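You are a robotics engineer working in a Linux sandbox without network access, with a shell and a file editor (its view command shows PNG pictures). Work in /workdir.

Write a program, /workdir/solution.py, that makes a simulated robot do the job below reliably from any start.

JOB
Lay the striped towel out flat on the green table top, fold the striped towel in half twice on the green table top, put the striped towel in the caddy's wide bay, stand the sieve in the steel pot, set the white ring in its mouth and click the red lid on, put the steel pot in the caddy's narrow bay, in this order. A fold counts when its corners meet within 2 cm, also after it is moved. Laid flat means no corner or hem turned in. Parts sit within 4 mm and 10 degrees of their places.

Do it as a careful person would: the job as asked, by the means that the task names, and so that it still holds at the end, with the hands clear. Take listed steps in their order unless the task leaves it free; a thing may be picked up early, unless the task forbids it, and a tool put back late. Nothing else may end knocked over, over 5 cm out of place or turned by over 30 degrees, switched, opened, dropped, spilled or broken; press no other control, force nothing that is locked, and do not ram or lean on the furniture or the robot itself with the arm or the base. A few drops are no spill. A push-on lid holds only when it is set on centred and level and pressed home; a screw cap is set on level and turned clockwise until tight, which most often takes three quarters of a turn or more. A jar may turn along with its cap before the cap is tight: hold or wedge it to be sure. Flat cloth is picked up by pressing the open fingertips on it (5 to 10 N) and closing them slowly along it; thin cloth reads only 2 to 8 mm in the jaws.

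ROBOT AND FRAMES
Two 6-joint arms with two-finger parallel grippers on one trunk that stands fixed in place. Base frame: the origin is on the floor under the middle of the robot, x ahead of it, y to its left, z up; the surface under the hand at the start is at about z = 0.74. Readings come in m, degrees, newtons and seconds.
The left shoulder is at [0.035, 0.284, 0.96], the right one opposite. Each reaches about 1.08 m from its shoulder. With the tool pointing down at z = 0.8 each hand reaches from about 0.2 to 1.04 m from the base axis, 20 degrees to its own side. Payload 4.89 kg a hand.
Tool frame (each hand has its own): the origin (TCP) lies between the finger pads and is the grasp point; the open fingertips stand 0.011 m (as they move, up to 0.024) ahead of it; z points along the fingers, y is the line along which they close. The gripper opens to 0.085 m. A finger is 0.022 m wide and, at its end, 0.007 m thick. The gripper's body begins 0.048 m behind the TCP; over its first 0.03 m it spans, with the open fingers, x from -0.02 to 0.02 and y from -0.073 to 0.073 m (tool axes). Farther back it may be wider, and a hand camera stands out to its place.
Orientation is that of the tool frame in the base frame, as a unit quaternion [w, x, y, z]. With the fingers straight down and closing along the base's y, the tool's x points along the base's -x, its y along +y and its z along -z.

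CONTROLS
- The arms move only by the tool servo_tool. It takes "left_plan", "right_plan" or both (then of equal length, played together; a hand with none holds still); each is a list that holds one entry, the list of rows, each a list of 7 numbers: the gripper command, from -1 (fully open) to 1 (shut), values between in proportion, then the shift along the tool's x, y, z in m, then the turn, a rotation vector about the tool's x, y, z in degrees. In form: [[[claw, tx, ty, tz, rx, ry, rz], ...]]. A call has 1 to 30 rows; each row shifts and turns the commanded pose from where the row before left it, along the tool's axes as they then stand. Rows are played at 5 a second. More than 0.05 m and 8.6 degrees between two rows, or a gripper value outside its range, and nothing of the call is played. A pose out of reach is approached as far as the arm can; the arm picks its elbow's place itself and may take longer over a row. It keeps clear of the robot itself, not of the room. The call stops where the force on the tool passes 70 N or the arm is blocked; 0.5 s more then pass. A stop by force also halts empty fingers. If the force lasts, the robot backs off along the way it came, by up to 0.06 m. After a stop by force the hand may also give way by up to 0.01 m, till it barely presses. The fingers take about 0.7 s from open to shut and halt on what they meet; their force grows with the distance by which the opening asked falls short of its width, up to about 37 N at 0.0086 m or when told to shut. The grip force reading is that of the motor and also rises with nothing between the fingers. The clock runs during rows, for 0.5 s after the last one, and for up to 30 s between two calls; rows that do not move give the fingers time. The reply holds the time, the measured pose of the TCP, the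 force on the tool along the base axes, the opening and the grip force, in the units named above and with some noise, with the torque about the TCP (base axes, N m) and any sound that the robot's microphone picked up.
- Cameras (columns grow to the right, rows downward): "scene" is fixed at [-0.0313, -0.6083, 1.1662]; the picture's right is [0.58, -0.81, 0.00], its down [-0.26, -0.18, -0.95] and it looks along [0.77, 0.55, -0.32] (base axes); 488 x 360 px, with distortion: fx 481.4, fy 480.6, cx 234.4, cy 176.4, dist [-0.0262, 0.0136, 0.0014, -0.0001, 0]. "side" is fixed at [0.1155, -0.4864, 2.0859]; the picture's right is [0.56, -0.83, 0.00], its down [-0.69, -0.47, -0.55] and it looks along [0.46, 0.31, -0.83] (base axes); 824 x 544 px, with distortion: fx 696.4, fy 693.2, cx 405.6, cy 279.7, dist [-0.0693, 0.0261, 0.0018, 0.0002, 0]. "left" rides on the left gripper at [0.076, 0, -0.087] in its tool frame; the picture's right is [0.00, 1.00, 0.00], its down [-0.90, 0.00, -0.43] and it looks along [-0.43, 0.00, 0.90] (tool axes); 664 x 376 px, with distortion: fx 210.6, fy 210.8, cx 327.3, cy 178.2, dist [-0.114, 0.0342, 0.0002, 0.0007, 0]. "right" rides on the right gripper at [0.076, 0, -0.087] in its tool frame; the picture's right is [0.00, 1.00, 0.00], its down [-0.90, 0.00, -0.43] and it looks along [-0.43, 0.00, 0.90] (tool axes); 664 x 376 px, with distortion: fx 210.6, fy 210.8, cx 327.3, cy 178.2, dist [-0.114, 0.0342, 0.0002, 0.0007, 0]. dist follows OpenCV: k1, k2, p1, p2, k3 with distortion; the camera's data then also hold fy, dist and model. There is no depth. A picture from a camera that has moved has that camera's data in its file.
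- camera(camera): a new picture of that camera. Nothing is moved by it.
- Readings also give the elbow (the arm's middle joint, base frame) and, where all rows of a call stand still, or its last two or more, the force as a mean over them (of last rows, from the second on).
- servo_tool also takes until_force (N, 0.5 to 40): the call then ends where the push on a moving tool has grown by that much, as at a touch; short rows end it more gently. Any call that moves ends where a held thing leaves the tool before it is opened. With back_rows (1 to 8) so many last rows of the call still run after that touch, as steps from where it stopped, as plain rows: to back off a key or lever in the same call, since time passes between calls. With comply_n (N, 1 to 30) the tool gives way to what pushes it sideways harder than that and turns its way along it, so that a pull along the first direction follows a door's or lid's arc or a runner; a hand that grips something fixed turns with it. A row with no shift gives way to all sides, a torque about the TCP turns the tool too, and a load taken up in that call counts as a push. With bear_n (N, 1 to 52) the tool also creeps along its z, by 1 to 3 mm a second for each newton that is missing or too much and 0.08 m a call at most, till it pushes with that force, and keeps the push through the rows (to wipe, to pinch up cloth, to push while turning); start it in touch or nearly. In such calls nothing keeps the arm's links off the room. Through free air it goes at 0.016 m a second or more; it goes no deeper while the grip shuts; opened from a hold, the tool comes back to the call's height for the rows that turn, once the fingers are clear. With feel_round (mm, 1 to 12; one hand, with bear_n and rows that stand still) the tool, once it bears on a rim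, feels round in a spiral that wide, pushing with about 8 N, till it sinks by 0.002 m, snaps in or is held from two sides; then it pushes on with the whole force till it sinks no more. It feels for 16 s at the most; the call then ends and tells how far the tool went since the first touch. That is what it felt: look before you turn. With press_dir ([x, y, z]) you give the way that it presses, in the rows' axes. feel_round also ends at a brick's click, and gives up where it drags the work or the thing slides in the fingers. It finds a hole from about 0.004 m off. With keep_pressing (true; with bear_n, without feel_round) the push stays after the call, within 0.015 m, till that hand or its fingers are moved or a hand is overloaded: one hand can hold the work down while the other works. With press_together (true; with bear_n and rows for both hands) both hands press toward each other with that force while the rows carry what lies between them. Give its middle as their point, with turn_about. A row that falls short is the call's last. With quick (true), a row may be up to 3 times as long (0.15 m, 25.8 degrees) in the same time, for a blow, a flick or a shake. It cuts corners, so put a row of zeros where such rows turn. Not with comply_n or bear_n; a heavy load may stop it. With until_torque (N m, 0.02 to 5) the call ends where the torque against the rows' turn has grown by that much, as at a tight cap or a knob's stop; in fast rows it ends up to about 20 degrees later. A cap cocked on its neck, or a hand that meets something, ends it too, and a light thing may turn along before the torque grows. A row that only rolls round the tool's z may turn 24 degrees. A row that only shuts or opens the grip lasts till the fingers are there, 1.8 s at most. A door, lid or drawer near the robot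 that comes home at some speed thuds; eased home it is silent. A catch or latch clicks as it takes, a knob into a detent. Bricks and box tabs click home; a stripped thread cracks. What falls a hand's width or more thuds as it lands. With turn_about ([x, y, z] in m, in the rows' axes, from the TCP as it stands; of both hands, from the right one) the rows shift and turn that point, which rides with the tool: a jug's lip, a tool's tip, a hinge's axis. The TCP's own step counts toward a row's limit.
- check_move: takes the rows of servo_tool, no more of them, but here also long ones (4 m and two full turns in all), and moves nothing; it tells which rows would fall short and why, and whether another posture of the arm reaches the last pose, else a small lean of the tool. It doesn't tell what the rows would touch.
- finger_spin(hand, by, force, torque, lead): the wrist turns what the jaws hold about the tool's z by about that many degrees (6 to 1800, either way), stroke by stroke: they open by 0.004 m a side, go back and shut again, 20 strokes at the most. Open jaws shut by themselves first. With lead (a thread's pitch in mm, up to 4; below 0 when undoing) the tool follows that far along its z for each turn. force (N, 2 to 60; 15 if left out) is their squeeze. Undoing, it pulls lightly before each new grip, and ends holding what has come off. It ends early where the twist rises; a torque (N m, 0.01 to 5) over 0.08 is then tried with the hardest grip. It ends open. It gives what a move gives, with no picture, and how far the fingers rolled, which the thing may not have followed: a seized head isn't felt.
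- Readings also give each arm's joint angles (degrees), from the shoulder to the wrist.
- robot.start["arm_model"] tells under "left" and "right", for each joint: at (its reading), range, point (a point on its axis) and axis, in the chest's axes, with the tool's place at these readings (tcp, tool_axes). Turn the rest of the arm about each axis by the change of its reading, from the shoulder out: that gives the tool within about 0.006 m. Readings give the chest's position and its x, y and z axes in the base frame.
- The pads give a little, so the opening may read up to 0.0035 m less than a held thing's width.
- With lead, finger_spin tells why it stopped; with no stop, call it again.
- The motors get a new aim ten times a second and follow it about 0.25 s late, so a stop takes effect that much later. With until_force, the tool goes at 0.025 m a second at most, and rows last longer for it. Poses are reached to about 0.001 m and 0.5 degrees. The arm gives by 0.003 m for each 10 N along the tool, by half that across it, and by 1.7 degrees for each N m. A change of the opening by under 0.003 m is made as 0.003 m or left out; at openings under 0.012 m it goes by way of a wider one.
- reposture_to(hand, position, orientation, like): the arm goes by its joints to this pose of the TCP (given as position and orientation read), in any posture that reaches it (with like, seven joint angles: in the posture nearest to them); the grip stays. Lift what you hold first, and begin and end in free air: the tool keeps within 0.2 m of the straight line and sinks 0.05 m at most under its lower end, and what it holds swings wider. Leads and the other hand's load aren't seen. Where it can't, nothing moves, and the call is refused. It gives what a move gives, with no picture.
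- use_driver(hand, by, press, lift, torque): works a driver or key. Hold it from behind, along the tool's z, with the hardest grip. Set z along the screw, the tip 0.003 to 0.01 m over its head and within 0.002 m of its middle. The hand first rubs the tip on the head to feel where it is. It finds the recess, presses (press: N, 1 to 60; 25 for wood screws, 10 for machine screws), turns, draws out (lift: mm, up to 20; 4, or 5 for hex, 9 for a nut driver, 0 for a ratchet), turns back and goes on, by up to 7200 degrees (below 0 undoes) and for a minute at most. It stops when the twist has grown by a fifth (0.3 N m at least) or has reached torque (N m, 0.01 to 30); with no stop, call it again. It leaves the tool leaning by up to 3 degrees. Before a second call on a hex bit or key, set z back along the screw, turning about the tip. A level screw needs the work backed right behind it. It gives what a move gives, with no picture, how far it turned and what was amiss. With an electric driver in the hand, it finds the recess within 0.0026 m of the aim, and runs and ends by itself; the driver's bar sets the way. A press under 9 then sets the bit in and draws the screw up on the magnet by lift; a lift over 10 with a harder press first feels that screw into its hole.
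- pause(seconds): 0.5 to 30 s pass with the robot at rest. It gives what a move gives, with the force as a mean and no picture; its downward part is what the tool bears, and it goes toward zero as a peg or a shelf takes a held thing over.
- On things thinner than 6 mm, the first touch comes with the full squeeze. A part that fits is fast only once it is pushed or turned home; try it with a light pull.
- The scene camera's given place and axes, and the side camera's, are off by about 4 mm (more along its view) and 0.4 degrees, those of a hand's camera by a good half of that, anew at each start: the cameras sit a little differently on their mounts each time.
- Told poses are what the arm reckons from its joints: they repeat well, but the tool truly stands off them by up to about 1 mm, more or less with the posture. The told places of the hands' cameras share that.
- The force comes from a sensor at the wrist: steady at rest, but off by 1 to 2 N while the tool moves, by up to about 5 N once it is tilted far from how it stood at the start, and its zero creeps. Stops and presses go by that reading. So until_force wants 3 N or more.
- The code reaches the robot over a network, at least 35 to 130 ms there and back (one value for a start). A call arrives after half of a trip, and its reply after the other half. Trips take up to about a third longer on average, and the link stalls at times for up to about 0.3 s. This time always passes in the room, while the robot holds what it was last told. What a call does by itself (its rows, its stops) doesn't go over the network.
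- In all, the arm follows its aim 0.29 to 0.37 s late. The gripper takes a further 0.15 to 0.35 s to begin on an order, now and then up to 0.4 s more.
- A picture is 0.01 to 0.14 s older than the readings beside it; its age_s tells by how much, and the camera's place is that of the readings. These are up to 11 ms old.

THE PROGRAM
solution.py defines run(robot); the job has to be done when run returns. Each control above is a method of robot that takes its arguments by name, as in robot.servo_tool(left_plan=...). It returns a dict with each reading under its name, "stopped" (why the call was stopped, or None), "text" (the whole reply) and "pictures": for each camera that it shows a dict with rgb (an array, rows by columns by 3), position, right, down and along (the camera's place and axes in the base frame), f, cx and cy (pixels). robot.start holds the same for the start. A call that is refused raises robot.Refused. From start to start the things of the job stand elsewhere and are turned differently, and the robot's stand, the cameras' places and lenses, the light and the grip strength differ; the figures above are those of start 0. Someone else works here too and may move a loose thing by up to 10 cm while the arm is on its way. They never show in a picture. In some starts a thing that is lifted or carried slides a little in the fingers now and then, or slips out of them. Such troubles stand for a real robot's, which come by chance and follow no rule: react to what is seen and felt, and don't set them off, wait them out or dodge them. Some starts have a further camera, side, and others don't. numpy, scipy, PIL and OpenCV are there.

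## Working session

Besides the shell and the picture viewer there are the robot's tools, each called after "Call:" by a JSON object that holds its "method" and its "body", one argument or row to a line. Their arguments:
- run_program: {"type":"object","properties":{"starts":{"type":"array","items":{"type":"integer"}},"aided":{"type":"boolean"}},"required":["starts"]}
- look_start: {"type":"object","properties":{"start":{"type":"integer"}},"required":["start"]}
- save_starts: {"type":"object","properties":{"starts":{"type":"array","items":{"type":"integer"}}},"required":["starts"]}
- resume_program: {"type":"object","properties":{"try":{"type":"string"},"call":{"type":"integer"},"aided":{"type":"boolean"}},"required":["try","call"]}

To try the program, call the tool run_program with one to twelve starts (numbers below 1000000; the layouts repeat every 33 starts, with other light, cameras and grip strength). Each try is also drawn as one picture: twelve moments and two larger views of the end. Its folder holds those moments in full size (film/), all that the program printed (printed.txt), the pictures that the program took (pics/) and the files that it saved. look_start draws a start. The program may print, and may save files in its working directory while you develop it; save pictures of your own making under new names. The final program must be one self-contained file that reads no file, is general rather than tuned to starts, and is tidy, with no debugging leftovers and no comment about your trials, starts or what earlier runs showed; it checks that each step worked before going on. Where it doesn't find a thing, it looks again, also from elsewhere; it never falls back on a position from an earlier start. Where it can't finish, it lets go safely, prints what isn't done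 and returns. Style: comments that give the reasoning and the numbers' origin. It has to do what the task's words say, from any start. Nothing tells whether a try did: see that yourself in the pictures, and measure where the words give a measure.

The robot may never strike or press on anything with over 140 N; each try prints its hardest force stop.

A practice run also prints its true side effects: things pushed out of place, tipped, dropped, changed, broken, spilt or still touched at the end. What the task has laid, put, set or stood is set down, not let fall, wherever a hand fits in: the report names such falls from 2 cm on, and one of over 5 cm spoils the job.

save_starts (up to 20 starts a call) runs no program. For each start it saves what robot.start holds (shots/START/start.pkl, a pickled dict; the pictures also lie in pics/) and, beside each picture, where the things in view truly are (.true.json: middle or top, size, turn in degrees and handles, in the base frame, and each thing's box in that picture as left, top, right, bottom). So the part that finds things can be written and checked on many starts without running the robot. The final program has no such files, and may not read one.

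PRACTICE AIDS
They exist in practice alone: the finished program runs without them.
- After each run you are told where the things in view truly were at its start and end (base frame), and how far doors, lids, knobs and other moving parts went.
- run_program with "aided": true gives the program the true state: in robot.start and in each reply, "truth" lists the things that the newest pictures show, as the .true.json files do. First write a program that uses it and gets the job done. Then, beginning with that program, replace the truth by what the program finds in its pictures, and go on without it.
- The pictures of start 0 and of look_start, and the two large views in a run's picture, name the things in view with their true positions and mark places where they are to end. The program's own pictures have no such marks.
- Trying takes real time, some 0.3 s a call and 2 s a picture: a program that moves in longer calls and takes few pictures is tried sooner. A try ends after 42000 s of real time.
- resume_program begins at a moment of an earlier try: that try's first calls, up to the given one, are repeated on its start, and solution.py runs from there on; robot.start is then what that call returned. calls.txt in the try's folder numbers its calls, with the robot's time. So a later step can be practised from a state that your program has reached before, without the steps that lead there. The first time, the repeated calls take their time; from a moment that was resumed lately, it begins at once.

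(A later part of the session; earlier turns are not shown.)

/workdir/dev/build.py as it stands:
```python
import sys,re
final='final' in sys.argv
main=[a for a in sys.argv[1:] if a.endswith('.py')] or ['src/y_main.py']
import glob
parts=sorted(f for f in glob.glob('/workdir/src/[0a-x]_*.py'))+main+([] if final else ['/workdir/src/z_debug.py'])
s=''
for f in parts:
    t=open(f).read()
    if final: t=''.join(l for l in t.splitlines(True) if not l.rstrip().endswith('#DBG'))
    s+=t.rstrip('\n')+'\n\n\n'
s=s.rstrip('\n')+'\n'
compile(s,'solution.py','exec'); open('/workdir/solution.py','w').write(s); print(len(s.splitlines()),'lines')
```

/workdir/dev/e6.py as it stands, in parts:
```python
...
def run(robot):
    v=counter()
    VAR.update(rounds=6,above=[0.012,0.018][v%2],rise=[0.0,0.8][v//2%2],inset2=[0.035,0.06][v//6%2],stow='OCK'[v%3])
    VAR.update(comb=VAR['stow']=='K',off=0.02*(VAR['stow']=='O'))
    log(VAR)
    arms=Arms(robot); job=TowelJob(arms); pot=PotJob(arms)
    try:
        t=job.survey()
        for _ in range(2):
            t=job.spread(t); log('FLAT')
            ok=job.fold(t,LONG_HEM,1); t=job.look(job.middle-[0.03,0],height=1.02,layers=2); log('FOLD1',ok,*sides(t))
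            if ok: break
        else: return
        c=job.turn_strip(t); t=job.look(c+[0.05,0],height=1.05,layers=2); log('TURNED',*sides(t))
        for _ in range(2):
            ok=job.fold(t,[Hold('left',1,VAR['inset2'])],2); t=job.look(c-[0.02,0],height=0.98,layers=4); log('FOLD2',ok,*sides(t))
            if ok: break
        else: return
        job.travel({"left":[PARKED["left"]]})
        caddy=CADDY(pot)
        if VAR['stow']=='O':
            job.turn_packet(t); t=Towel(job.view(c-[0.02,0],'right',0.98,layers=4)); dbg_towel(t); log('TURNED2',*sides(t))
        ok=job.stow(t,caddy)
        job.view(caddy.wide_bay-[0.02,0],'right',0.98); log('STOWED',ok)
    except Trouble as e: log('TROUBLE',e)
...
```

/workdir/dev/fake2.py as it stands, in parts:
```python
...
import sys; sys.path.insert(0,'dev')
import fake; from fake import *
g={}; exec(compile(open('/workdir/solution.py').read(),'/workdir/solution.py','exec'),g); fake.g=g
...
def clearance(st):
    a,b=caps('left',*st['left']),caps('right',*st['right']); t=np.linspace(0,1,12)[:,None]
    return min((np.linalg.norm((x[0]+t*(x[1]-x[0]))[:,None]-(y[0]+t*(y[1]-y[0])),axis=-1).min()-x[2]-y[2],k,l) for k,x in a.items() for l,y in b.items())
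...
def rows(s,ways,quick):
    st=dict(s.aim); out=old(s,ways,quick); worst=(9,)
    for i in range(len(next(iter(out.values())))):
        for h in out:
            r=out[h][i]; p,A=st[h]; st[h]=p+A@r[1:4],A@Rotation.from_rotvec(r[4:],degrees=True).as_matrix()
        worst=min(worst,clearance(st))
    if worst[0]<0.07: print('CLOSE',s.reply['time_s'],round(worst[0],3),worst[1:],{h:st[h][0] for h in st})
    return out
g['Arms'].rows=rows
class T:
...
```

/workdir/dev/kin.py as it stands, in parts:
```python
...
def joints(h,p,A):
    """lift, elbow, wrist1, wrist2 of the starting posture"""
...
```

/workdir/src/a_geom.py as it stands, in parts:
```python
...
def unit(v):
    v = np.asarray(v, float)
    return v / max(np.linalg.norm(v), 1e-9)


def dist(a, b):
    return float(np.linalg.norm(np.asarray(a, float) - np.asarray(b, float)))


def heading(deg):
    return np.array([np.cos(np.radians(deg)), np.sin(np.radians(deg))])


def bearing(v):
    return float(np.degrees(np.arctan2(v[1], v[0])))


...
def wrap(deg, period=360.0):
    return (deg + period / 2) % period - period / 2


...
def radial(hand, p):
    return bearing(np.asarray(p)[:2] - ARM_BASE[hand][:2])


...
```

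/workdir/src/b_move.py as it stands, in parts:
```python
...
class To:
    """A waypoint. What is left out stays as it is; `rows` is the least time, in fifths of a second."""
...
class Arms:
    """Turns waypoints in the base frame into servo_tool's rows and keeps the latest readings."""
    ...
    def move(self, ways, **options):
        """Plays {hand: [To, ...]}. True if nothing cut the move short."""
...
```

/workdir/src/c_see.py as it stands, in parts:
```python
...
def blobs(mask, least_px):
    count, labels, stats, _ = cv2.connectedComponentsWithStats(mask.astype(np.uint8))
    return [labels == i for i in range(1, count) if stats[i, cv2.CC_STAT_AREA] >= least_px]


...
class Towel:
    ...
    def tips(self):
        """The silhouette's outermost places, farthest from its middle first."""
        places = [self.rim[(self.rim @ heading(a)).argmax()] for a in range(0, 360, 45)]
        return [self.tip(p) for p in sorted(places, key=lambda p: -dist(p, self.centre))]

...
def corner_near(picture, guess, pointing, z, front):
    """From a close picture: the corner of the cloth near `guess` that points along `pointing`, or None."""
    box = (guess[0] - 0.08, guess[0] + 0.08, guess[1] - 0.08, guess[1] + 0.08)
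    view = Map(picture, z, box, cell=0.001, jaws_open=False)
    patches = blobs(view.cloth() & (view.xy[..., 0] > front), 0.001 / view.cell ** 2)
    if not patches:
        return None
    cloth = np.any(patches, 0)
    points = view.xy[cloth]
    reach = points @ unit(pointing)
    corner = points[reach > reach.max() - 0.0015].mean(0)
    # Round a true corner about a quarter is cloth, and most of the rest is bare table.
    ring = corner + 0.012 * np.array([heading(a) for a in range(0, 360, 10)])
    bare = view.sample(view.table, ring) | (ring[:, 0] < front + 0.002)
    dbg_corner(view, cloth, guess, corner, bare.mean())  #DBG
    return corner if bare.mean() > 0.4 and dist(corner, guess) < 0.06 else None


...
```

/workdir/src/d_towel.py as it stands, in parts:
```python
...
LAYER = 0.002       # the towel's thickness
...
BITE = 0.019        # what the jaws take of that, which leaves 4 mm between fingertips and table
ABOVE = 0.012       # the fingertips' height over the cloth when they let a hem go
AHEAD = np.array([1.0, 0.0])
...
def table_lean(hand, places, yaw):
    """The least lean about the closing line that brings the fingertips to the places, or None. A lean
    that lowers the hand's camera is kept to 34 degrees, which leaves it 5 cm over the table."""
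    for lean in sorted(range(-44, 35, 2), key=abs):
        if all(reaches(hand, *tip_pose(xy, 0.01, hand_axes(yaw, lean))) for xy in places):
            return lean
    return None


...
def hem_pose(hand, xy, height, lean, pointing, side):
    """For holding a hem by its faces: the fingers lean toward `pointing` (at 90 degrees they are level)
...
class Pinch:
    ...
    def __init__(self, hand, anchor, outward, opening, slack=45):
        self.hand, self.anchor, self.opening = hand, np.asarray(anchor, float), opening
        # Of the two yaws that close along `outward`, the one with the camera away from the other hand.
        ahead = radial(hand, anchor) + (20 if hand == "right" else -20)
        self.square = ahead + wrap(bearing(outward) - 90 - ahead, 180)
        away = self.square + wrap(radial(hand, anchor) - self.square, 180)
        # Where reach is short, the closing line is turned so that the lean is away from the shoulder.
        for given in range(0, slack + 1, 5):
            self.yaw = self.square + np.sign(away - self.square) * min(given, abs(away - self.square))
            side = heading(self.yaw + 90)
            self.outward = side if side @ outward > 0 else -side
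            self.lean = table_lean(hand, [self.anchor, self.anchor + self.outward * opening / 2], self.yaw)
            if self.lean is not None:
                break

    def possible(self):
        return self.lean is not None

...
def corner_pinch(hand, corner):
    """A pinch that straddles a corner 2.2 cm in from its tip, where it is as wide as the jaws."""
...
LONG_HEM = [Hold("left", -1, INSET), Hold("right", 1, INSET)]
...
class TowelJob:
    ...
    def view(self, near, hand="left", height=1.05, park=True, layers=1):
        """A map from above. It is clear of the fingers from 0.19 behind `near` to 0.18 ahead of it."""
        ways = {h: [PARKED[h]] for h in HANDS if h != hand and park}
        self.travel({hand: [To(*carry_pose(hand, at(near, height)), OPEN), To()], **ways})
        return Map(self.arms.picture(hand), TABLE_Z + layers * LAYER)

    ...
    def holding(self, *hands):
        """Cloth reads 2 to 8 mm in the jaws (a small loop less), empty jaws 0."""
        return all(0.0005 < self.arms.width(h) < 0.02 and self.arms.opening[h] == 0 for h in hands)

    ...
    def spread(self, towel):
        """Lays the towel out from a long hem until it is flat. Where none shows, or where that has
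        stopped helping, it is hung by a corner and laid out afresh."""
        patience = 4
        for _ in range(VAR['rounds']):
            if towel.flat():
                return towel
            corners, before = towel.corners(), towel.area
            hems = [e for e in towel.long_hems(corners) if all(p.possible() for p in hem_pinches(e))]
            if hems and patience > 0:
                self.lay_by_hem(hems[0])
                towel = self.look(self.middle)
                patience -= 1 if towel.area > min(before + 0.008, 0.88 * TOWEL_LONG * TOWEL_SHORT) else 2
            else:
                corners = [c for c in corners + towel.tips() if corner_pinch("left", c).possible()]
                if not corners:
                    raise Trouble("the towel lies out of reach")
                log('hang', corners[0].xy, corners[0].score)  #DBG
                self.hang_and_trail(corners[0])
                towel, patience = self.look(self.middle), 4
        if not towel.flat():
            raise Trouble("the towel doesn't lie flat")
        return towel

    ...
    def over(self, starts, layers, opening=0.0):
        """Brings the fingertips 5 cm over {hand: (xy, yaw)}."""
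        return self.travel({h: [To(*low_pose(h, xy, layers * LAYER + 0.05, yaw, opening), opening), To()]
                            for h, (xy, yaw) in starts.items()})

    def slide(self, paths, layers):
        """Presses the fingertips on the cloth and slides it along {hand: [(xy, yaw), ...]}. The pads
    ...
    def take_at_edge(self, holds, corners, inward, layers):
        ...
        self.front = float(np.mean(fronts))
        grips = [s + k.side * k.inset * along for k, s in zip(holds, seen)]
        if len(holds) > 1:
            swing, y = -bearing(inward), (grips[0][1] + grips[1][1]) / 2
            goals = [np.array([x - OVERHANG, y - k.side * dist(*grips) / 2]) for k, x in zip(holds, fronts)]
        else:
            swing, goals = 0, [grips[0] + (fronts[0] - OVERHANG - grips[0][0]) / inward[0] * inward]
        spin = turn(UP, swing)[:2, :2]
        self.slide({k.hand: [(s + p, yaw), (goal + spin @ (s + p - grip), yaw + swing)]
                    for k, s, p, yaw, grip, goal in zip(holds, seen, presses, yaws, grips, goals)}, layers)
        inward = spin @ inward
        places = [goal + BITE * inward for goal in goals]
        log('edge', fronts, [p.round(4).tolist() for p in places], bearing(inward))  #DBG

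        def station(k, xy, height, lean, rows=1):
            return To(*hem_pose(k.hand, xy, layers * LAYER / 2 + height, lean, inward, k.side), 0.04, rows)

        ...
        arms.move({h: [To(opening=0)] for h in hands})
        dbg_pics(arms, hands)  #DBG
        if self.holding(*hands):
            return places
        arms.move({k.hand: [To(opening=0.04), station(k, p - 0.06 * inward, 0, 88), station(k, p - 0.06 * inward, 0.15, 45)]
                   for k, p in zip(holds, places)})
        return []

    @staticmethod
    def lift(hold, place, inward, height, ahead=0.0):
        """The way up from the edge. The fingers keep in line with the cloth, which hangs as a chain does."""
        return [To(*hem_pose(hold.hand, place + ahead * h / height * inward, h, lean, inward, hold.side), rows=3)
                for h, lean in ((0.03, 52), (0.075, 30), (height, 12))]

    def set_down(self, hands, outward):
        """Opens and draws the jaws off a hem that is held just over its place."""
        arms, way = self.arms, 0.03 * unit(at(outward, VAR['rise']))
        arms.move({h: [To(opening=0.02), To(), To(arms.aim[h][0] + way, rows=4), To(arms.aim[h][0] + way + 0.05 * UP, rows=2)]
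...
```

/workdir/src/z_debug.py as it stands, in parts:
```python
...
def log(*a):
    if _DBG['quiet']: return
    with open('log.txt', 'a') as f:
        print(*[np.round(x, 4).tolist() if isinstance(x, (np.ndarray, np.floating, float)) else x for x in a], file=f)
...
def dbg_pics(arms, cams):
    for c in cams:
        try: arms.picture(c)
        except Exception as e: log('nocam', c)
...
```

View /workdir/dev/m.png

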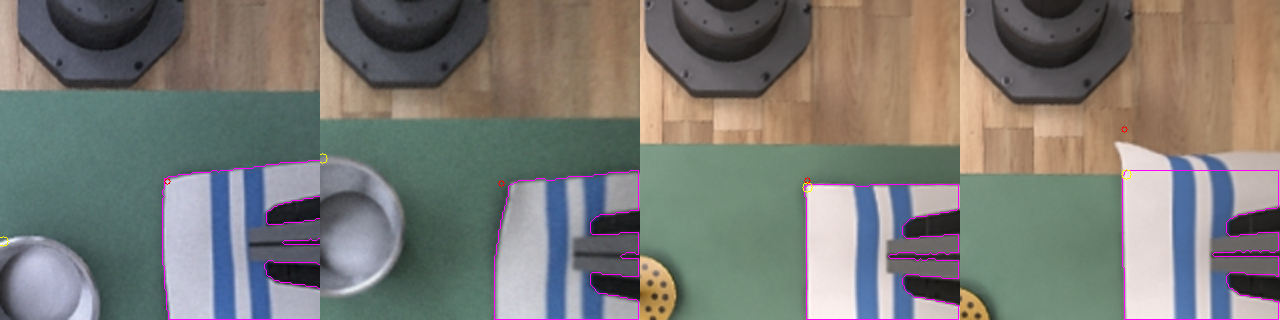

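```bash
cd /workdir && python3 - <<'E'
import re
p='src/d_towel.py'; s=open(p).read()
s=s.replace('''    that lowers the hand's camera is kept to 34 degrees, which leaves it 5 cm over the table."""
    for lean in sorted(range(-44, 35, 2), key=abs):''','''    that lowers the hand's camera is kept to 22 degrees, which leaves it 7 cm up, clear of the caddy."""
    for lean in sorted(range(-44, 23, 2), key=abs):''')
old=s[s.index("        # Of the two yaws that close along"):s.index("    def possible(self):")]
new='''        # Of the two yaws that close along `outward`, first the one with the camera away from the other hand.
        ahead = radial(hand, anchor) + (20 if hand == "right" else -20)
        square = ahead + wrap(bearing(outward) - 90 - ahead, 180)
        away = square + wrap(radial(hand, anchor) - square, 180)
        # Where reach is short, the closing line is turned so that the lean is away from the shoulder.
        yaws = [square + np.sign(away - square) * min(given, abs(away - square)) for given in range(0, slack + 1, 5)]
        for self.yaw in [y for yaw in yaws for y in (yaw, yaw - 180 * np.sign(yaw - ahead)) if abs(y - ahead) < 160]:
            side = heading(self.yaw + 90)
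            self.outward = side if side @ outward > 0 else -side
            self.lean = table_lean(hand, [self.anchor, self.anchor + self.outward * opening / 2], self.yaw)
            if self.lean is not None:
                break

'''
s=s.replace(old,new)
old=s[s.index("        self.slide({k.hand: [(s + p, yaw), (goal"):s.index("    @staticmethod\n    def lift")]
new='''        paths = {k.hand: [(s + p, yaw), (goal + spin @ (s + p - grip), yaw + swing)]
                 for k, s, p, yaw, grip, goal in zip(holds, seen, presses, yaws, grips, goals)}
        self.slide(paths, layers)
        inward = spin @ inward
        places = [goal + BITE * inward for goal in goals]
        log('edge', fronts, [p.round(4).tolist() for p in places], bearing(inward))  #DBG

        def stations(*steps):
            return {k.hand: [To(*hem_pose(k.hand, p - back * inward, layers * LAYER / 2 + height, lean, inward, k.side), 0.052, rows)
                             for back, height, lean, rows in steps] for k, p in zip(holds, places)}

        arms.move(stations((0.03, 0.06, 35, 1), (0.027, 0.003, EDGE_LEAN - 2, 2), (0.027, 0.003, EDGE_LEAN - 2, 1)), quick=True)
        arms.move(stations((0.01, 0, EDGE_LEAN, 2), (0, 0, EDGE_LEAN, 2)))
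        hands = list(paths)
        dbg_pics(arms, hands)  #DBG
        arms.move({h: [To(opening=0)] for h in hands})
        dbg_pics(arms, hands)  #DBG
        if self.holding(*hands):
            return places
        arms.move(stations((0, 0, EDGE_LEAN, 1), (0.027, 0, EDGE_LEAN - 2, 2), (0.03, 0.1, 35, 1)))
        self.over({h: path[-1] for h, path in paths.items()}, layers)
        self.slide({h: [path[-1], (path[-1][0] + 0.055 * inward, path[-1][1])] for h, path in paths.items()}, layers)
        return []

'''
s=s.replace(old,new)
s=s.replace("for h, lean in ((0.03, 52), (0.075, 30), (height, 12))]","for h, lean in ((0.03, 46), (0.075, 28), (height, 12))]")
s=s.replace('ABOVE = 0.012 ','EDGE_LEAN = 60      # as near level as the left wrist\'s pitch joint (273 degrees) allows at the table\'s edge\nABOVE = 0.012 ',1)
s=s.replace('''corners = [c for c in corners + towel.tips() if corner_pinch("left", c).possible()]''','''corners = [c for c in corners + towel.tips() if c.xy[0] > self.front + 0.02 and corner_pinch("left", c).possible()]''')
open(p,'w').write(s)
p='src/c_see.py'; s=open(p).read()
old=s[s.index("    patches = blobs(view.cloth() & (view.xy[..., 0] > front)"):s.index("    points = view.xy[cloth]")]
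new='''    # The steel things are as grey as the cloth, so only the patch that lies behind the corner counts.
    behind = np.linalg.norm(view.xy - guess + 0.025 * unit(pointing), axis=-1) < 0.02
    cloth = max(blobs(view.cloth() & (view.xy[..., 0] > front), 0.0005 / view.cell ** 2), key=lambda b: (b & behind).sum(), default=None)
    if cloth is None:
        return None
    cloth &= np.linalg.norm(view.xy - guess, axis=-1) < 0.045
    if not cloth.any():
        return None
'''
s=s.replace(old,new).replace("return corner if bare.mean() > 0.4 and dist(corner, guess) < 0.06 else None","return corner if bare.mean() > 0.4 and dist(corner, guess) < 0.04 else None")
open(p,'w').write(s)
p='dev/fake2.py'; s=open(p).read()
s=s.replace("        worst=min(worst,clearance(st))","""        worst=min(worst,clearance(st))
        for h in out:
            j=kin.joints(h,*st[h])
            if j is None or j[3]>270.5 or j[1]>108 or j[2]>160 or not 15<j[4]<165: print('JOINT',s.reply['time_s'],h,st[h][0],j)""").replace("import fake;","import kin; import fake;")
open(p,'w').write(s)
p='dev/e6.py'; s=open(p).read()
s=s.replace('rounds=6','rounds=8'); open(p,'w').write(s)
E
python3 dev/build.py dev/e6.py; for v in 0 1 2; do for d in "0 0" "0 0.05" "0.05 -0.05" "0 -0.05"; do echo $v > /tmp/ctr; echo "-- $v $d"; python3 dev/fake2.py $d | head -8; done; done; tail -5 /tmp/fake/log.txt | cut -c1-200
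```

```text
1595 lines
-- 0 0 0
-- 0 0 0.05
-- 0 0.05 -0.05
CLOSE 22.3 0.065 ('w1', 'hand') {'left': array([1.034 , 0.2366, 0.7654]), 'right': array([0.721 , 0.1482, 0.7628])}
CLOSE 26.6 0.065 ('w1', 'hand') {'left': array([1.0343, 0.2367, 0.8255]), 'right': array([0.7211, 0.1482, 0.8227])}
CLOSE 27.7 0.065 ('w1', 'hand') {'left': array([0.904, 0.19 , 1.05 ]), 'right': array([ 0.62, -0.25,  1.02])}
-- 0 0 -0.05
-- 1 0 0
-- 1 0 0.05
-- 1 0.05 -0.05
CLOSE 22.3 0.065 ('w1', 'hand') {'left': array([1.034 , 0.2366, 0.7654]), 'right': array([0.721 , 0.1482, 0.7628])}
CLOSE 26.6 0.065 ('w1', 'hand') {'left': array([1.0344, 0.2367, 0.8255]), 'right': array([0.721 , 0.1482, 0.8228])}
CLOSE 27.7 0.065 ('w1', 'hand') {'left': array([0.904, 0.19 , 1.05 ]), 'right': array([ 0.62, -0.25,  1.02])}
-- 1 0 -0.05
-- 2 0 0
-- 2 0 0.05
-- 2 0.05 -0.05
CLOSE 22.3 0.065 ('w1', 'hand') {'left': array([1.034 , 0.2366, 0.7654]), 'right': array([0.721 , 0.1482, 0.7628])}
CLOSE 26.6 0.065 ('w1', 'hand') {'left': array([1.0343, 0.2367, 0.8255]), 'right': array([0.721 , 0.1482, 0.8227])}
CLOSE 27.7 0.065 ('w1', 'hand') {'left': array([0.904, 0.19 , 1.05 ]), 'right': array([ 0.62, -0.25,  1.02])}
-- 2 0 -0.05
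[66] t=73.9 +2.1 8 rows  | r [0.7697, -0.263, 0.854] e=[0.1, 0.0, 1.2] F=[0.0, 0.0, 0.0] w=0.022
[67] cam right
[68] t=76.0 +2.1 8 rows {'quick': True} | r [0.8851, -0.263, 0.9812] e=[0.1, 0.0, 1.2] F=[0.0, 0.0, 0.0] w=0.085 | l [0.6, 0.42, 1.0212] e=[0.0, 0.0, 1.2] F=[0.0, 0.0, 0.0] w=0.085
[69] cam right
STOWED True
```

```bash
cd /workdir && cat > dev/e7.py <<'E'
def run(robot):
    arms=Arms(robot); job=TowelJob(arms)
    for yl,yr in ((0.32,-0.06),(0.44,0.06),(0.38,0.0)):
        def stations(*steps):
            return {k.hand: [To(*hem_pose(k.hand, np.array([0.598,y]) - back * AHEAD, height, lean, AHEAD, k.side), 0.052, rows)
                             for back, height, lean, rows in steps] for k, y in zip(LONG_HEM, (yl,yr))}
        arms.move(stations((0.03, 0.06, 35, 1), (0.027, 0.003, EDGE_LEAN - 2, 2), (0.027, 0.003, EDGE_LEAN - 2, 1)), quick=True)
        arms.move(stations((0.01, 0, EDGE_LEAN, 2), (0, 0, EDGE_LEAN, 2)))
        log(arms.reply['left_joint angles'],arms.reply['right_joint angles'])
        arms.move(stations((0.03, 0.08, 35, 1)),quick=True)
    dbg_pics(arms,['scene'])
E
python3 dev/build.py dev/e7.py
```

```text
1571 lines
```

Call:
{"method": "run_program", "body": {
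  "starts": [1],
  "aided": true
}}

```text
start 1: the program ran to its end; ended at 15 s after 10 calls; force stops 0; side effects: none; picture: runs/022_start1/film.png
truly, at the start (base frame, m): striped towel middle [0.885, 0.292, 0.76], its own corners [[0.782, 0.235, 0.761], [0.839, 0.297, 0.741], [0.993, 0.381, 0.741], [0.931, 0.208, 0.741]], 22% lying open; green table top top [0.875, 0.2, 0.74], turned -90.0 degrees; caddy's wide bay top [0.905, -0.163, 0.745], turned -90.0 degrees; steel pot middle [0.725, -0.175, 0.768], turned 165.0 degrees; brass sieve middle [0.653, -0.161, 0.764], turned 76.0 degrees; splash ring middle [0.721, -0.248, 0.747], turned -175.0 degrees; washer lid middle [0.679, -0.323, 0.75], turned 89.0 degrees; caddy's narrow bay top [0.905, -0.29, 0.745], turned -90.0 degrees; wooden caddy middle [0.905, -0.2, 0.756], turned -90.0 degrees
truly, at the end (base frame, m): striped towel middle [0.885, 0.292, 0.76], its own corners [[0.782, 0.235, 0.761], [0.839, 0.297, 0.741], [0.993, 0.381, 0.741], [0.931, 0.208, 0.741]], 22% lying open; green table top top [0.875, 0.2, 0.74], turned -90.0 degrees; caddy's wide bay top [0.905, -0.163, 0.745], turned -90.0 degrees; steel pot middle [0.725, -0.175, 0.768], turned 165.0 degrees; brass sieve middle [0.653, -0.161, 0.764], turned 76.0 degrees; splash ring middle [0.721, -0.248, 0.747], turned -175.0 degrees; washer lid middle [0.679, -0.323, 0.75], turned 89.0 degrees; caddy's narrow bay top [0.905, -0.29, 0.745], turned -90.0 degrees; folded yellow t-shirt middle [0.808, 0.598, 0.77], turned -89.0 degrees; folded yellow t-shirt middle [0.803, 0.602, 0.75], turned -91.0 degrees; wooden caddy middle [0.905, -0.2, 0.756], turned -90.0 degrees
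truly, parts that move: door lever turns from 0 (shut) to 40 (open) degrees: -0 at the start, -0 to -0 on the way, -0 at the end
```

```bash
cd /workdir && cut -c1-300 runs/022_start1/log.txt
```

```text
[1] t=2.6 +2.6 9 rows {'quick': True} | l [0.5505, 0.32, 0.7563] e=[-0.4, 0.0, 0.8] F=[1.3, 1.5, 1.6] w=0.0524 | r [0.5512, -0.0598, 0.7553] e=[0.3, 0.2, -0.2] F=[1.4, 1.8, -0.7] w=0.052
[2] t=4.1 +1.5 4 rows  | l [0.577, 0.3203, 0.7519] e=[-0.5, 0.3, 0.1] F=[1.0, 1.8, 1.8] w=0.0524 | r [0.5773, -0.0599, 0.7512] e=[-0.2, 0.1, -0.6] F=[1.3, 1.7, -0.9] w=0.052
[-6.5, 62.7, 0.0, 137.2, 259.9, 84.5, -93.4] [33.0, 58.7, 0.0, 116.3, 230.5, 118.0, -71.9]
[3] t=5.5 +1.4 2 rows {'quick': True} | l [0.5545, 0.3202, 0.8395] e=[0.1, 0.2, 0.1] F=[1.2, 1.2, 0.5] w=0.0524 | r [0.5549, -0.0597, 0.8395] e=[0.5, 0.3, 0.1] F=[0.8, 0.5, 0.0] w=0.052
[4] t=7.2 +1.7 5 rows {'quick': True} | l [0.5498, 0.4404, 0.7562] e=[-1.1, 0.4, 0.7] F=[1.2, 1.6, 1.7] w=0.0524 | r [0.5507, 0.0608, 0.7557] e=[-0.2, 0.8, 0.2] F=[2.1, 1.9, -0.4] w=0.052
[5] t=8.8 +1.6 4 rows  | l [0.577, 0.4404, 0.7522] e=[-0.5, 0.4, 0.4] F=[1.2, 1.5, 1.7] w=0.0524 | r [0.5773, 0.06, 0.7522] e=[-0.2, 0.0, 0.4] F=[1.1, 2.1, -0.6] w=0.052
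[-29.3, 63.5, 0.0, 140.3, 260.0, 65.2, -105.7] [43.7, 60.6, 0.0, 101.3, 213.2, 126.7, -64.2]
[6] t=10.2 +1.4 2 rows {'quick': True} | l [0.5536, 0.4402, 0.8394] e=[-0.8, 0.2, 0.0] F=[1.5, 1.5, 0.7] w=0.0524 | r [0.5544, 0.0598, 0.8393] e=[-0.0, -0.2, -0.1] F=[0.3, 0.9, -0.6] w=0.052
[7] t=11.9 +1.7 4 rows {'quick': True} | l [0.5503, 0.3802, 0.7555] e=[-0.6, 0.2, -0.0] F=[1.2, 1.8, 1.8] w=0.0524 | r [0.5515, -0.0002, 0.7556] e=[0.6, -0.2, 0.1] F=[1.1, 2.0, -0.5] w=0.052
[8] t=13.4 +1.5 4 rows  | l [0.5766, 0.3802, 0.7521] e=[-0.9, 0.2, 0.3] F=[1.2, 1.6, 1.8] w=0.0524 | r [0.5779, 0.0001, 0.7523] e=[0.4, 0.1, 0.5] F=[1.3, 2.1, -0.8] w=0.052
[-18.0, 63.7, 0.0, 139.4, 261.9, 74.7, -99.2] [38.8, 59.2, 0.0, 109.2, 221.6, 122.8, -68.0]
[9] t=14.6 +1.2 2 rows {'quick': True} | l [0.553, 0.3801, 0.8397] e=[-1.4, 0.1, 0.3] F=[0.8, 0.9, 0.9] w=0.0524 | r [0.5543, 0.0003, 0.8394] e=[-0.1, 0.3, 0.0] F=[0.4, 0.8, -0.6] w=0.052
[10] cam scene
   TRUE [[0.782, 0.235, 0.761], [0.839, 0.297, 0.741], [0.993, 0.381, 0.741], [0.931, 0.208, 0.741]] open 0.22 top 0.797 d01,23,03,12,02,13 [87, 184, 153, 175, 257, 128]
```

```bash
cd /workdir && python3 dev/build.py dev/e6.py && echo 0 > /tmp/ctr
```

```text
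1595 lines
```

Call:
{"method": "run_program", "body": {
  "starts": [1,3,4,6,8,9,11,12,16,18,22,26],
  "aided": true
}}

```text
start 1: the program ran to its end; ended at 182 s after 115 calls; force stops 0; side effects: none; picture: runs/023_start1/film.png
truly, at the start (base frame, m): striped towel middle [0.885, 0.292, 0.76], its own corners [[0.782, 0.235, 0.761], [0.839, 0.297, 0.741], [0.993, 0.381, 0.741], [0.931, 0.208, 0.741]], 22% lying open; green table top top [0.875, 0.2, 0.74], turned -90.0 degrees; caddy's wide bay top [0.905, -0.163, 0.745], turned -90.0 degrees; steel pot middle [0.725, -0.175, 0.768], turned 165.0 degrees; brass sieve middle [0.653, -0.161, 0.764], turned 76.0 degrees; splash ring middle [0.721, -0.248, 0.747], turned -175.0 degrees; washer lid middle [0.679, -0.323, 0.75], turned 89.0 degrees; caddy's narrow bay top [0.905, -0.29, 0.745], turned -90.0 degrees; wooden caddy middle [0.905, -0.2, 0.756], turned -90.0 degrees
truly, at the end (base frame, m): striped towel middle [0.898, -0.166, 0.749], its own corners [[1.003, -0.225, 0.761], [1.008, -0.219, 0.746], [0.995, -0.228, 0.75], [0.989, -0.228, 0.746]], 26% lying open; green table top top [0.875, 0.2, 0.74], turned -90.0 degrees; caddy's wide bay top [0.905, -0.163, 0.745], turned -90.0 degrees; steel pot middle [0.725, -0.175, 0.768], turned 165.0 degrees; brass sieve middle [0.653, -0.161, 0.764], turned 76.0 degrees; splash ring middle [0.721, -0.248, 0.747], turned -175.0 degrees; washer lid middle [0.679, -0.323, 0.75], turned 89.0 degrees; caddy's narrow bay top [0.905, -0.291, 0.745], turned -90.0 degrees; wooden caddy middle [0.905, -0.201, 0.756], turned -90.0 degrees; folded yellow t-shirt middle [0.808, 0.598, 0.77], turned -89.0 degrees; folded yellow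 t-shirt middle [0.803, 0.602, 0.75], turned -91.0 degrees
truly, parts that move: door lever turns from 0 (shut) to 40 (open) degrees: -0 at the start, -0 to -0 on the way, -0 at the end

start 3: the program ran to its end; ended at 363 s after 200 calls; force stops 0; side effects: none; picture: runs/023_start3/film.png
truly, at the start (base frame, m): striped towel middle [0.922, 0.25, 0.762], its own corners [[0.818, 0.205, 0.743], [0.882, 0.26, 0.741], [1.029, 0.329, 0.741], [0.976, 0.196, 0.754]], 18% lying open; green table top top [0.875, 0.2, 0.74], turned -90.0 degrees; caddy's wide bay top [0.905, -0.163, 0.745], turned -90.0 degrees; steel pot middle [0.665, -0.089, 0.768], turned -34.0 degrees; brass sieve middle [0.704, -0.196, 0.764], turned 93.0 degrees; splash ring middle [0.638, -0.174, 0.747], turned -165.0 degrees; washer lid middle [0.699, -0.269, 0.75], turned -118.0 degrees; caddy's narrow bay top [0.905, -0.29, 0.745], turned -90.0 degrees; wooden caddy middle [0.905, -0.2, 0.756], turned -90.0 degrees
truly, at the end (base frame, m): striped towel middle [0.774, 0.176, 0.742], its own corners [[0.9, 0.382, 0.752], [0.63, 0.373, 0.747], [0.647, 0.021, 0.758], [0.906, 0.022, 0.759]], 92% lying open; green table top top [0.875, 0.2, 0.74], turned -90.0 degrees; caddy's wide bay top [0.905, -0.163, 0.745], turned -90.0 degrees; steel pot middle [0.665, -0.089, 0.768], turned -34.0 degrees; brass sieve middle [0.704, -0.196, 0.764], turned 93.0 degrees; splash ring middle [0.638, -0.174, 0.747], turned -165.0 degrees; washer lid middle [0.699, -0.269, 0.75], turned -118.0 degrees; caddy's narrow bay top [0.905, -0.29, 0.745], turned -90.0 degrees; wooden caddy middle [0.905, -0.2, 0.756], turned -90.0 degrees
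truly, parts that move: door lever turns from 0 (shut) to 40 (open) degrees: -0 at the start, -0 to -0 on the way, -0 at the end

start 4: the program ran to its end; ended at 213 s after 121 calls; force stops 0; side effects: none; picture: runs/023_start4/film.png
truly, at the start (base frame, m): striped towel middle [0.892, 0.228, 0.76], its own corners [[0.766, 0.186, 0.748], [0.842, 0.235, 0.741], [1.011, 0.299, 0.741], [0.933, 0.164, 0.741]], 21% lying open; green table top top [0.875, 0.15, 0.74], turned -90.0 degrees; caddy's wide bay top [0.905, -0.213, 0.745], turned -90.0 degrees; steel pot middle [0.723, -0.13, 0.768], turned 51.0 degrees; brass sieve middle [0.716, -0.205, 0.764], turned -179.0 degrees; splash ring middle [0.649, -0.286, 0.747], turned 60.0 degrees; washer lid middle [0.674, -0.37, 0.75], turned 114.0 degrees; caddy's narrow bay top [0.905, -0.34, 0.745], turned -90.0 degrees; folded yellow t-shirt middle [0.808, 0.548, 0.77], turned -89.0 degrees; folded yellow t-shirt middle [0.803, 0.552, 0.75], turned -91.0 degrees
truly, at the end (base frame, m): striped towel middle [0.899, -0.213, 0.751], its own corners [[1.008, -0.27, 0.746], [0.979, -0.284, 0.746], [0.994, -0.281, 0.753], [1.015, -0.25, 0.751]], 26% lying open; green table top top [0.875, 0.15, 0.74], turned -90.0 degrees; caddy's wide bay top [0.905, -0.213, 0.745], turned -90.0 degrees; steel pot middle [0.723, -0.13, 0.768], turned 51.0 degrees; brass sieve middle [0.716, -0.205, 0.764], turned -179.0 degrees; splash ring middle [0.649, -0.286, 0.747], turned 60.0 degrees; washer lid middle [0.674, -0.37, 0.75], turned 114.0 degrees; caddy's narrow bay top [0.905, -0.34, 0.745], turned -90.0 degrees; wooden caddy middle [0.905, -0.25, 0.756], turned -90.0 degrees; folded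 yellow t-shirt middle [0.808, 0.548, 0.77], turned -89.0 degrees; folded yellow t-shirt middle [0.803, 0.552, 0.75], turned -91.0 degrees; door lever middle [0.489, 0.772, 1.021], turned to -0.0 degrees (shut 0.0, open 40.0)
truly, parts that move: door lever turns from 0 (shut) to 40 (open) degrees: -0 at the start, -0 to -0 on the way, -0 at the end

start 6: the program ran to its end; ended at 128 s after 86 calls; force stops 0; side effects: none; picture: runs/023_start6/film.png
truly, at the start (base frame, m): striped towel middle [0.87, 0.256, 0.76], its own corners [[0.757, 0.228, 0.757], [0.834, 0.257, 0.741], [0.994, 0.332, 0.741], [0.895, 0.164, 0.741]], 23% lying open; green table top top [0.875, 0.2, 0.74], turned -90.0 degrees; caddy's wide bay top [0.905, -0.163, 0.745], turned -90.0 degrees; steel pot middle [0.642, -0.214, 0.768], turned -19.0 degrees; brass sieve middle [0.683, -0.105, 0.764], turned -94.0 degrees; splash ring middle [0.726, -0.221, 0.747], turned 174.0 degrees; washer lid middle [0.67, -0.308, 0.75], turned 173.0 degrees; caddy's narrow bay top [0.905, -0.29, 0.745], turned -90.0 degrees
truly, at the end (base frame, m): striped towel middle [0.744, 0.171, 0.742], its own corners [[0.873, -0.037, 0.75], [0.616, -0.033, 0.741], [0.616, 0.373, 0.741], [0.88, 0.377, 0.742]], 95% lying open; green table top top [0.875, 0.2, 0.74], turned -90.0 degrees; caddy's wide bay top [0.905, -0.163, 0.745], turned -90.0 degrees; steel pot middle [0.642, -0.214, 0.768], turned -19.0 degrees; brass sieve middle [0.683, -0.105, 0.764], turned -94.0 degrees; splash ring middle [0.726, -0.221, 0.747], turned 174.0 degrees; washer lid middle [0.67, -0.308, 0.75], turned 173.0 degrees; caddy's narrow bay top [0.905, -0.29, 0.745], turned -90.0 degrees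; wooden caddy middle [0.905, -0.2, 0.756], turned -90.0 degrees

start 8: the program ran to its end; ended at 355 s after 178 calls; force stops 0; side effects: none; picture: runs/023_start8/film.png
truly, at the start (base frame, m): striped towel middle [0.906, 0.265, 0.762], its own corners [[0.793, 0.222, 0.748], [0.867, 0.274, 0.741], [1.016, 0.344, 0.741], [0.959, 0.185, 0.741]], 21% lying open; green table top top [0.875, 0.2, 0.74], turned -90.0 degrees; caddy's wide bay top [0.905, -0.163, 0.745], turned -90.0 degrees; steel pot middle [0.716, -0.07, 0.768], turned 35.0 degrees; brass sieve middle [0.636, -0.21, 0.764], turned 130.0 degrees; splash ring middle [0.728, -0.31, 0.747], turned -75.0 degrees; washer lid middle [0.632, -0.324, 0.75], turned -34.0 degrees; caddy's narrow bay top [0.905, -0.29, 0.745], turned -90.0 degrees
truly, at the end (base frame, m): striped towel middle [0.713, 0.186, 0.744], its own corners [[0.615, 0.24, 0.757], [0.644, 0.195, 0.743], [0.603, 0.239, 0.753], [0.603, 0.239, 0.743]], 26% lying open; green table top top [0.875, 0.2, 0.74], turned -90.0 degrees; caddy's wide bay top [0.905, -0.163, 0.745], turned -90.0 degrees; steel pot middle [0.716, -0.07, 0.768], turned 35.0 degrees; brass sieve middle [0.636, -0.21, 0.764], turned 130.0 degrees; splash ring middle [0.728, -0.31, 0.747], turned -75.0 degrees; washer lid middle [0.632, -0.324, 0.75], turned -34.0 degrees; caddy's narrow bay top [0.905, -0.29, 0.745], turned -90.0 degrees; wooden caddy middle [0.905, -0.2, 0.756], turned -90.0 degrees; folded yellow t-shirt middle [0.808, 0.598, 0.77], turned -89.0 degrees; folded yellow t-shirt middle [0.803, 0.602, 0.75], turned -91.0 degrees; door lever middle [0.489, 0.822, 1.021], turned to -0.0 degrees (shut 0.0, open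 40.0)
truly, parts that move: door lever turns from 0 (shut) to 40 (open) degrees: -0 at the start, -0 to -0 on the way, -0 at the end

start 9: the program ran to its end; ended at 158 s after 103 calls; force stops 0; side effects: none; picture: runs/023_start9/film.png
truly, at the start (base frame, m): striped towel middle [0.844, 0.194, 0.759], its own corners [[0.736, 0.158, 0.744], [0.811, 0.186, 0.741], [0.948, 0.293, 0.741], [0.812, 0.222, 0.785]], 21% lying open; green table top top [0.875, 0.15, 0.74], turned -90.0 degrees; caddy's wide bay top [0.905, -0.213, 0.745], turned -90.0 degrees; steel pot middle [0.721, -0.194, 0.768], turned -176.0 degrees; brass sieve middle [0.656, -0.149, 0.764], turned -72.0 degrees; splash ring middle [0.718, -0.276, 0.747], turned -150.0 degrees; washer lid middle [0.722, -0.362, 0.75], turned 164.0 degrees; caddy's narrow bay top [0.905, -0.34, 0.745], turned -90.0 degrees; wooden caddy middle [0.905, -0.25, 0.756], turned -90.0 degrees
truly, at the end (base frame, m): striped towel middle [0.718, 0.177, 0.744], its own corners [[0.818, 0.144, 0.746], [0.795, 0.129, 0.747], [0.847, 0.127, 0.743], [0.842, 0.127, 0.744]], 29% lying open; green table top top [0.875, 0.15, 0.74], turned -90.0 degrees; caddy's wide bay top [0.905, -0.213, 0.745], turned -90.0 degrees; steel pot middle [0.721, -0.194, 0.768], turned -176.0 degrees; brass sieve middle [0.656, -0.149, 0.764], turned -72.0 degrees; splash ring middle [0.718, -0.276, 0.747], turned -150.0 degrees; washer lid middle [0.722, -0.362, 0.75], turned 164.0 degrees; caddy's narrow bay top [0.905, -0.34, 0.745], turned -90.0 degrees; wooden caddy middle [0.905, -0.25, 0.756], turned -90.0 degrees; folded yellow t-shirt middle [0.808, 0.548, 0.77], turned -89.0 degrees;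 folded yellow t-shirt middle [0.803, 0.552, 0.75], turned -91.0 degrees; door lever middle [0.489, 0.772, 1.021], turned to -0.0 degrees (shut 0.0, open 40.0)
truly, parts that move: door lever turns from 0 (shut) to 40 (open) degrees: -0 at the start, -0 to -0 on the way, -0 at the end

start 11: the program ran to its end; ended at 164 s after 106 calls; force stops 0; side effects: none; picture: runs/023_start11/film.png
truly, at the start (base frame, m): striped towel middle [0.842, 0.189, 0.759], its own corners [[0.715, 0.16, 0.764], [0.803, 0.201, 0.741], [0.952, 0.267, 0.741], [0.846, 0.093, 0.741]], 24% lying open; green table top top [0.875, 0.15, 0.74], turned -90.0 degrees; caddy's wide bay top [0.905, -0.213, 0.745], turned -90.0 degrees; steel pot middle [0.651, -0.274, 0.768], turned 73.0 degrees; brass sieve middle [0.703, -0.155, 0.764], turned -22.0 degrees; splash ring middle [0.73, -0.26, 0.747], turned 178.0 degrees; washer lid middle [0.704, -0.36, 0.75], turned 174.0 degrees; caddy's narrow bay top [0.905, -0.34, 0.745], turned -90.0 degrees
truly, at the end (base frame, m): striped towel middle [0.887, -0.216, 0.749], its own corners [[1.0, -0.268, 0.746], [0.995, -0.273, 0.748], [0.965, -0.287, 0.748], [0.985, -0.281, 0.747]], 27% lying open; green table top top [0.875, 0.15, 0.74], turned -90.0 degrees; caddy's wide bay top [0.904, -0.213, 0.745], turned -90.0 degrees; steel pot middle [0.651, -0.274, 0.768], turned 73.0 degrees; brass sieve middle [0.703, -0.155, 0.764], turned -22.0 degrees; splash ring middle [0.73, -0.26, 0.747], turned 178.0 degrees; washer lid middle [0.704, -0.36, 0.75], turned 174.0 degrees; caddy's narrow bay top [0.904, -0.34, 0.745], turned -90.0 degrees; wooden caddy middle [0.904, -0.25, 0.756], turned -90.0 degrees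; folded yellow t-shirt middle [0.808, 0.548, 0.77], turned -89.0 degrees; folded yellow t-shirt middle [0.803, 0.552, 0.75], turned -91.0 degrees; door lever middle [0.489, 0.772, 1.021], turned to -0.0 degrees (shut 0.0, open 40.0)
truly, parts that move: door lever turns from 0 (shut) to 40 (open) degrees: -0 at the start, -0 to -0 on the way, -0 at the end

start 12: the program ran to its end; ended at 188 s after 125 calls; force stops 0; side effects: none; picture: runs/023_start12/film.png
truly, at the start (base frame, m): striped towel middle [0.899, 0.276, 0.76], its own corners [[0.785, 0.215, 0.763], [0.846, 0.284, 0.741], [1.017, 0.368, 0.741], [0.942, 0.212, 0.746]], 22% lying open; green table top top [0.875, 0.2, 0.74], turned -90.0 degrees; caddy's wide bay top [0.905, -0.163, 0.745], turned -90.0 degrees; steel pot middle [0.728, -0.068, 0.768], turned -144.0 degrees; brass sieve middle [0.688, -0.161, 0.764], turned 74.0 degrees; splash ring middle [0.673, -0.23, 0.747], turned 97.0 degrees; washer lid middle [0.699, -0.32, 0.75], turned -58.0 degrees; caddy's narrow bay top [0.905, -0.29, 0.745], turned -90.0 degrees
truly, at the end (base frame, m): striped towel middle [0.889, -0.165, 0.749], its own corners [[0.985, -0.243, 0.75], [0.991, -0.177, 0.753], [0.985, -0.166, 0.751], [0.987, -0.229, 0.746]], 27% lying open; green table top top [0.875, 0.2, 0.74], turned -90.0 degrees; caddy's wide bay top [0.905, -0.163, 0.745], turned -90.0 degrees; steel pot middle [0.728, -0.068, 0.768], turned -144.0 degrees; brass sieve middle [0.688, -0.161, 0.764], turned 74.0 degrees; splash ring middle [0.673, -0.23, 0.747], turned 97.0 degrees; washer lid middle [0.699, -0.32, 0.75], turned -58.0 degrees; caddy's narrow bay top [0.905, -0.29, 0.745], turned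 -90.0 degrees; wooden caddy middle [0.905, -0.2, 0.756], turned -90.0 degrees; folded yellow t-shirt middle [0.808, 0.598, 0.77], turned -89.0 degrees; folded yellow t-shirt middle [0.803, 0.602, 0.75], turned -91.0 degrees; door lever middle [0.489, 0.822, 1.021], turned to -0.0 degrees (shut 0.0, open 40.0)
truly, parts that move: door lever turns from 0 (shut) to 40 (open) degrees: -0 at the start, -0 to -0 on the way, -0 at the end

start 16: the program ran to its end; ended at 167 s after 105 calls; force stops 0; side effects: none; picture: runs/023_start16/film.png
truly, at the start (base frame, m): striped towel middle [0.852, 0.172, 0.762], its own corners [[0.741, 0.129, 0.749], [0.813, 0.181, 0.741], [0.977, 0.252, 0.741], [0.858, 0.241, 0.741]], 20% lying open; green table top top [0.875, 0.15, 0.74], turned -90.0 degrees; caddy's wide bay top [0.905, -0.213, 0.745], turned -90.0 degrees; steel pot middle [0.709, -0.12, 0.768], turned 140.0 degrees; brass sieve middle [0.723, -0.205, 0.764], turned 48.0 degrees; splash ring middle [0.659, -0.348, 0.747], turned 145.0 degrees; washer lid middle [0.644, -0.24, 0.75], turned -13.0 degrees; caddy's narrow bay top [0.905, -0.34, 0.745], turned -90.0 degrees
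truly, at the end (base frame, m): striped towel middle [0.926, -0.208, 0.765], its own corners [[1.004, -0.244, 0.759], [1.059, -0.187, 0.75], [0.922, -0.204, 0.746], [0.998, -0.271, 0.749]], 27% lying open; green table top top [0.875, 0.15, 0.74], turned -90.0 degrees; caddy's wide bay top [0.905, -0.213, 0.745], turned -90.0 degrees; steel pot middle [0.709, -0.12, 0.768], turned 140.0 degrees; brass sieve middle [0.723, -0.205, 0.764], turned 48.0 degrees; splash ring middle [0.659, -0.348, 0.747], turned 145.0 degrees; washer lid middle [0.644, -0.24, 0.75], turned -13.0 degrees; caddy's narrow bay top [0.905, -0.34, 0.745], turned -90.0 degrees; wooden caddy middle [0.905, -0.25, 0.756], turned -90.0 degrees; folded yellow t-shirt middle [0.808, 0.548, 0.77], turned -89.0 degrees; folded yellow t-shirt middle [0.803, 0.552, 0.75], turned -91.0 degrees

start 18: the program ran to its end; ended at 164 s after 110 calls; force stops 0; side effects: none; picture: runs/023_start18/film.png
truly, at the start (base frame, m): striped towel middle [0.898, 0.148, 0.761], its own corners [[0.793, 0.101, 0.756], [0.859, 0.155, 0.741], [0.994, 0.243, 0.741], [0.903, 0.234, 0.741]], 21% lying open; green table top top [0.925, 0.15, 0.74], turned -90.0 degrees; caddy's wide bay top [0.955, -0.213, 0.745], turned -90.0 degrees; steel pot middle [0.766, -0.176, 0.768], turned -94.0 degrees; brass sieve middle [0.723, -0.299, 0.764], turned -86.0 degrees; splash ring middle [0.698, -0.17, 0.747], turned 175.0 degrees; washer lid middle [0.721, -0.372, 0.75], turned -142.0 degrees; caddy's narrow bay top [0.955, -0.34, 0.745], turned -90.0 degrees
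truly, at the end (base frame, m): striped towel middle [0.761, 0.168, 0.745], its own corners [[0.865, 0.284, 0.747], [0.677, 0.19, 0.763], [0.621, 0.15, 0.727], [0.619, 0.144, 0.717]], 33% lying open; green table top top [0.925, 0.15, 0.74], turned -90.0 degrees; caddy's wide bay top [0.955, -0.213, 0.745], turned -90.0 degrees; steel pot middle [0.766, -0.176, 0.768], turned -94.0 degrees; brass sieve middle [0.723, -0.299, 0.764], turned -86.0 degrees; splash ring middle [0.698, -0.17, 0.747], turned 175.0 degrees; washer lid middle [0.721, -0.372, 0.75], turned -142.0 degrees; caddy's narrow bay top [0.955, -0.34, 0.745], turned -90.0 degrees; wooden caddy middle [0.955, -0.25, 0.756], turned -90.0 degrees; door lever middle [0.539, 0.772, 1.021], turned to -0.0 degrees (shut 0.0, open 40.0); folded yellow t-shirt middle [0.858, 0.548, 0.77], turned -89.0 degrees; folded yellow t-shirt middle [0.853, 0.552, 0.75], turned -91.0 degrees
truly, parts that move: door lever turns from 0 (shut) to 40 (open) degrees: -0 at the start, -0 to -0 on the way, -0 at the end

start 22: the program ran to its end; ended at 203 s after 133 calls; force stops 0; side effects: none; picture: runs/023_start22/film.png
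truly, at the start (base frame, m): striped towel middle [0.962, 0.22, 0.76], its own corners [[0.849, 0.17, 0.755], [0.915, 0.236, 0.741], [1.085, 0.286, 0.741], [0.989, 0.128, 0.741]], 22% lying open; green table top top [0.925, 0.15, 0.74], turned -90.0 degrees; caddy's wide bay top [0.955, -0.213, 0.745], turned -90.0 degrees; steel pot middle [0.704, -0.271, 0.768], turned 83.0 degrees; brass sieve middle [0.769, -0.15, 0.764], turned -84.0 degrees; splash ring middle [0.776, -0.273, 0.747], turned 178.0 degrees; washer lid middle [0.762, -0.373, 0.75], turned 129.0 degrees; caddy's narrow bay top [0.955, -0.34, 0.745], turned -90.0 degrees
truly, at the end (base frame, m): striped towel middle [0.944, -0.215, 0.75], its own corners [[1.037, -0.29, 0.746], [1.043, -0.273, 0.747], [1.047, -0.279, 0.748], [1.045, -0.279, 0.75]], 27% lying open; green table top top [0.925, 0.15, 0.74], turned -90.0 degrees; caddy's wide bay top [0.954, -0.212, 0.745], turned -90.0 degrees; steel pot middle [0.704, -0.271, 0.768], turned 83.0 degrees; brass sieve middle [0.769, -0.15, 0.764], turned -84.0 degrees; splash ring middle [0.776, -0.273, 0.747], turned 178.0 degrees; washer lid middle [0.762, -0.373, 0.75], turned 129.0 degrees; caddy's narrow bay top [0.954, -0.34, 0.745], turned -90.0 degrees; wooden caddy middle [0.954, -0.25, 0.756], turned -90.0 degrees; door lever middle [0.539, 0.772, 1.021], turned to -0.0 degrees (shut 0.0, open 40.0); folded yellow t-shirt middle [0.858, 0.548, 0.77], turned -89.0 degrees; folded yellow t-shirt middle [0.853, 0.552, 0.75], turned -91.0 degrees
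truly, parts that move: door lever turns from 0 (shut) to 40 (open) degrees: -0 at the start, -0 to -0 on the way, -0 at the end

start 26: the program ran to its end; ended at 151 s after 97 calls; force stops 0; side effects: none; picture: runs/023_start26/film.png
truly, at the start (base frame, m): striped towel middle [0.904, 0.303, 0.759], its own corners [[0.792, 0.254, 0.758], [0.854, 0.303, 0.741], [1.026, 0.372, 0.741], [0.915, 0.401, 0.741]], 23% lying open; green table top top [0.875, 0.25, 0.74], turned -90.0 degrees; caddy's wide bay top [0.905, -0.113, 0.745], turned -90.0 degrees; steel pot middle [0.716, -0.06, 0.768], turned 174.0 degrees; brass sieve middle [0.634, -0.037, 0.764], turned -4.0 degrees; splash ring middle [0.708, -0.242, 0.747], turned -137.0 degrees; washer lid middle [0.69, -0.137, 0.75], turned -2.0 degrees; caddy's narrow bay top [0.905, -0.24, 0.745], turned -90.0 degrees; wooden caddy middle [0.905, -0.15, 0.756], turned -90.0 degrees
truly, at the end (base frame, m): striped towel middle [0.712, 0.174, 0.745], its own corners [[0.622, 0.211, 0.764], [0.594, 0.204, 0.743], [0.597, 0.208, 0.742], [0.6, 0.215, 0.741]], 26% lying open; green table top top [0.875, 0.25, 0.74], turned -90.0 degrees; caddy's wide bay top [0.905, -0.113, 0.745], turned -90.0 degrees; steel pot middle [0.716, -0.06, 0.768], turned 174.0 degrees; brass sieve middle [0.634, -0.037, 0.764], turned -4.0 degrees; splash ring middle [0.708, -0.242, 0.747], turned -137.0 degrees; washer lid middle [0.69, -0.137, 0.75], turned -2.0 degrees; caddy's narrow bay top [0.905, -0.24, 0.745], turned -90.0 degrees; wooden caddy middle [0.905, -0.15, 0.756], turned -90.0 degrees; folded yellow t-shirt middle [0.808, 0.648, 0.77], turned -89.0 degrees; folded yellow t-shirt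 middle [0.803, 0.652, 0.75], turned -91.0 degrees
```

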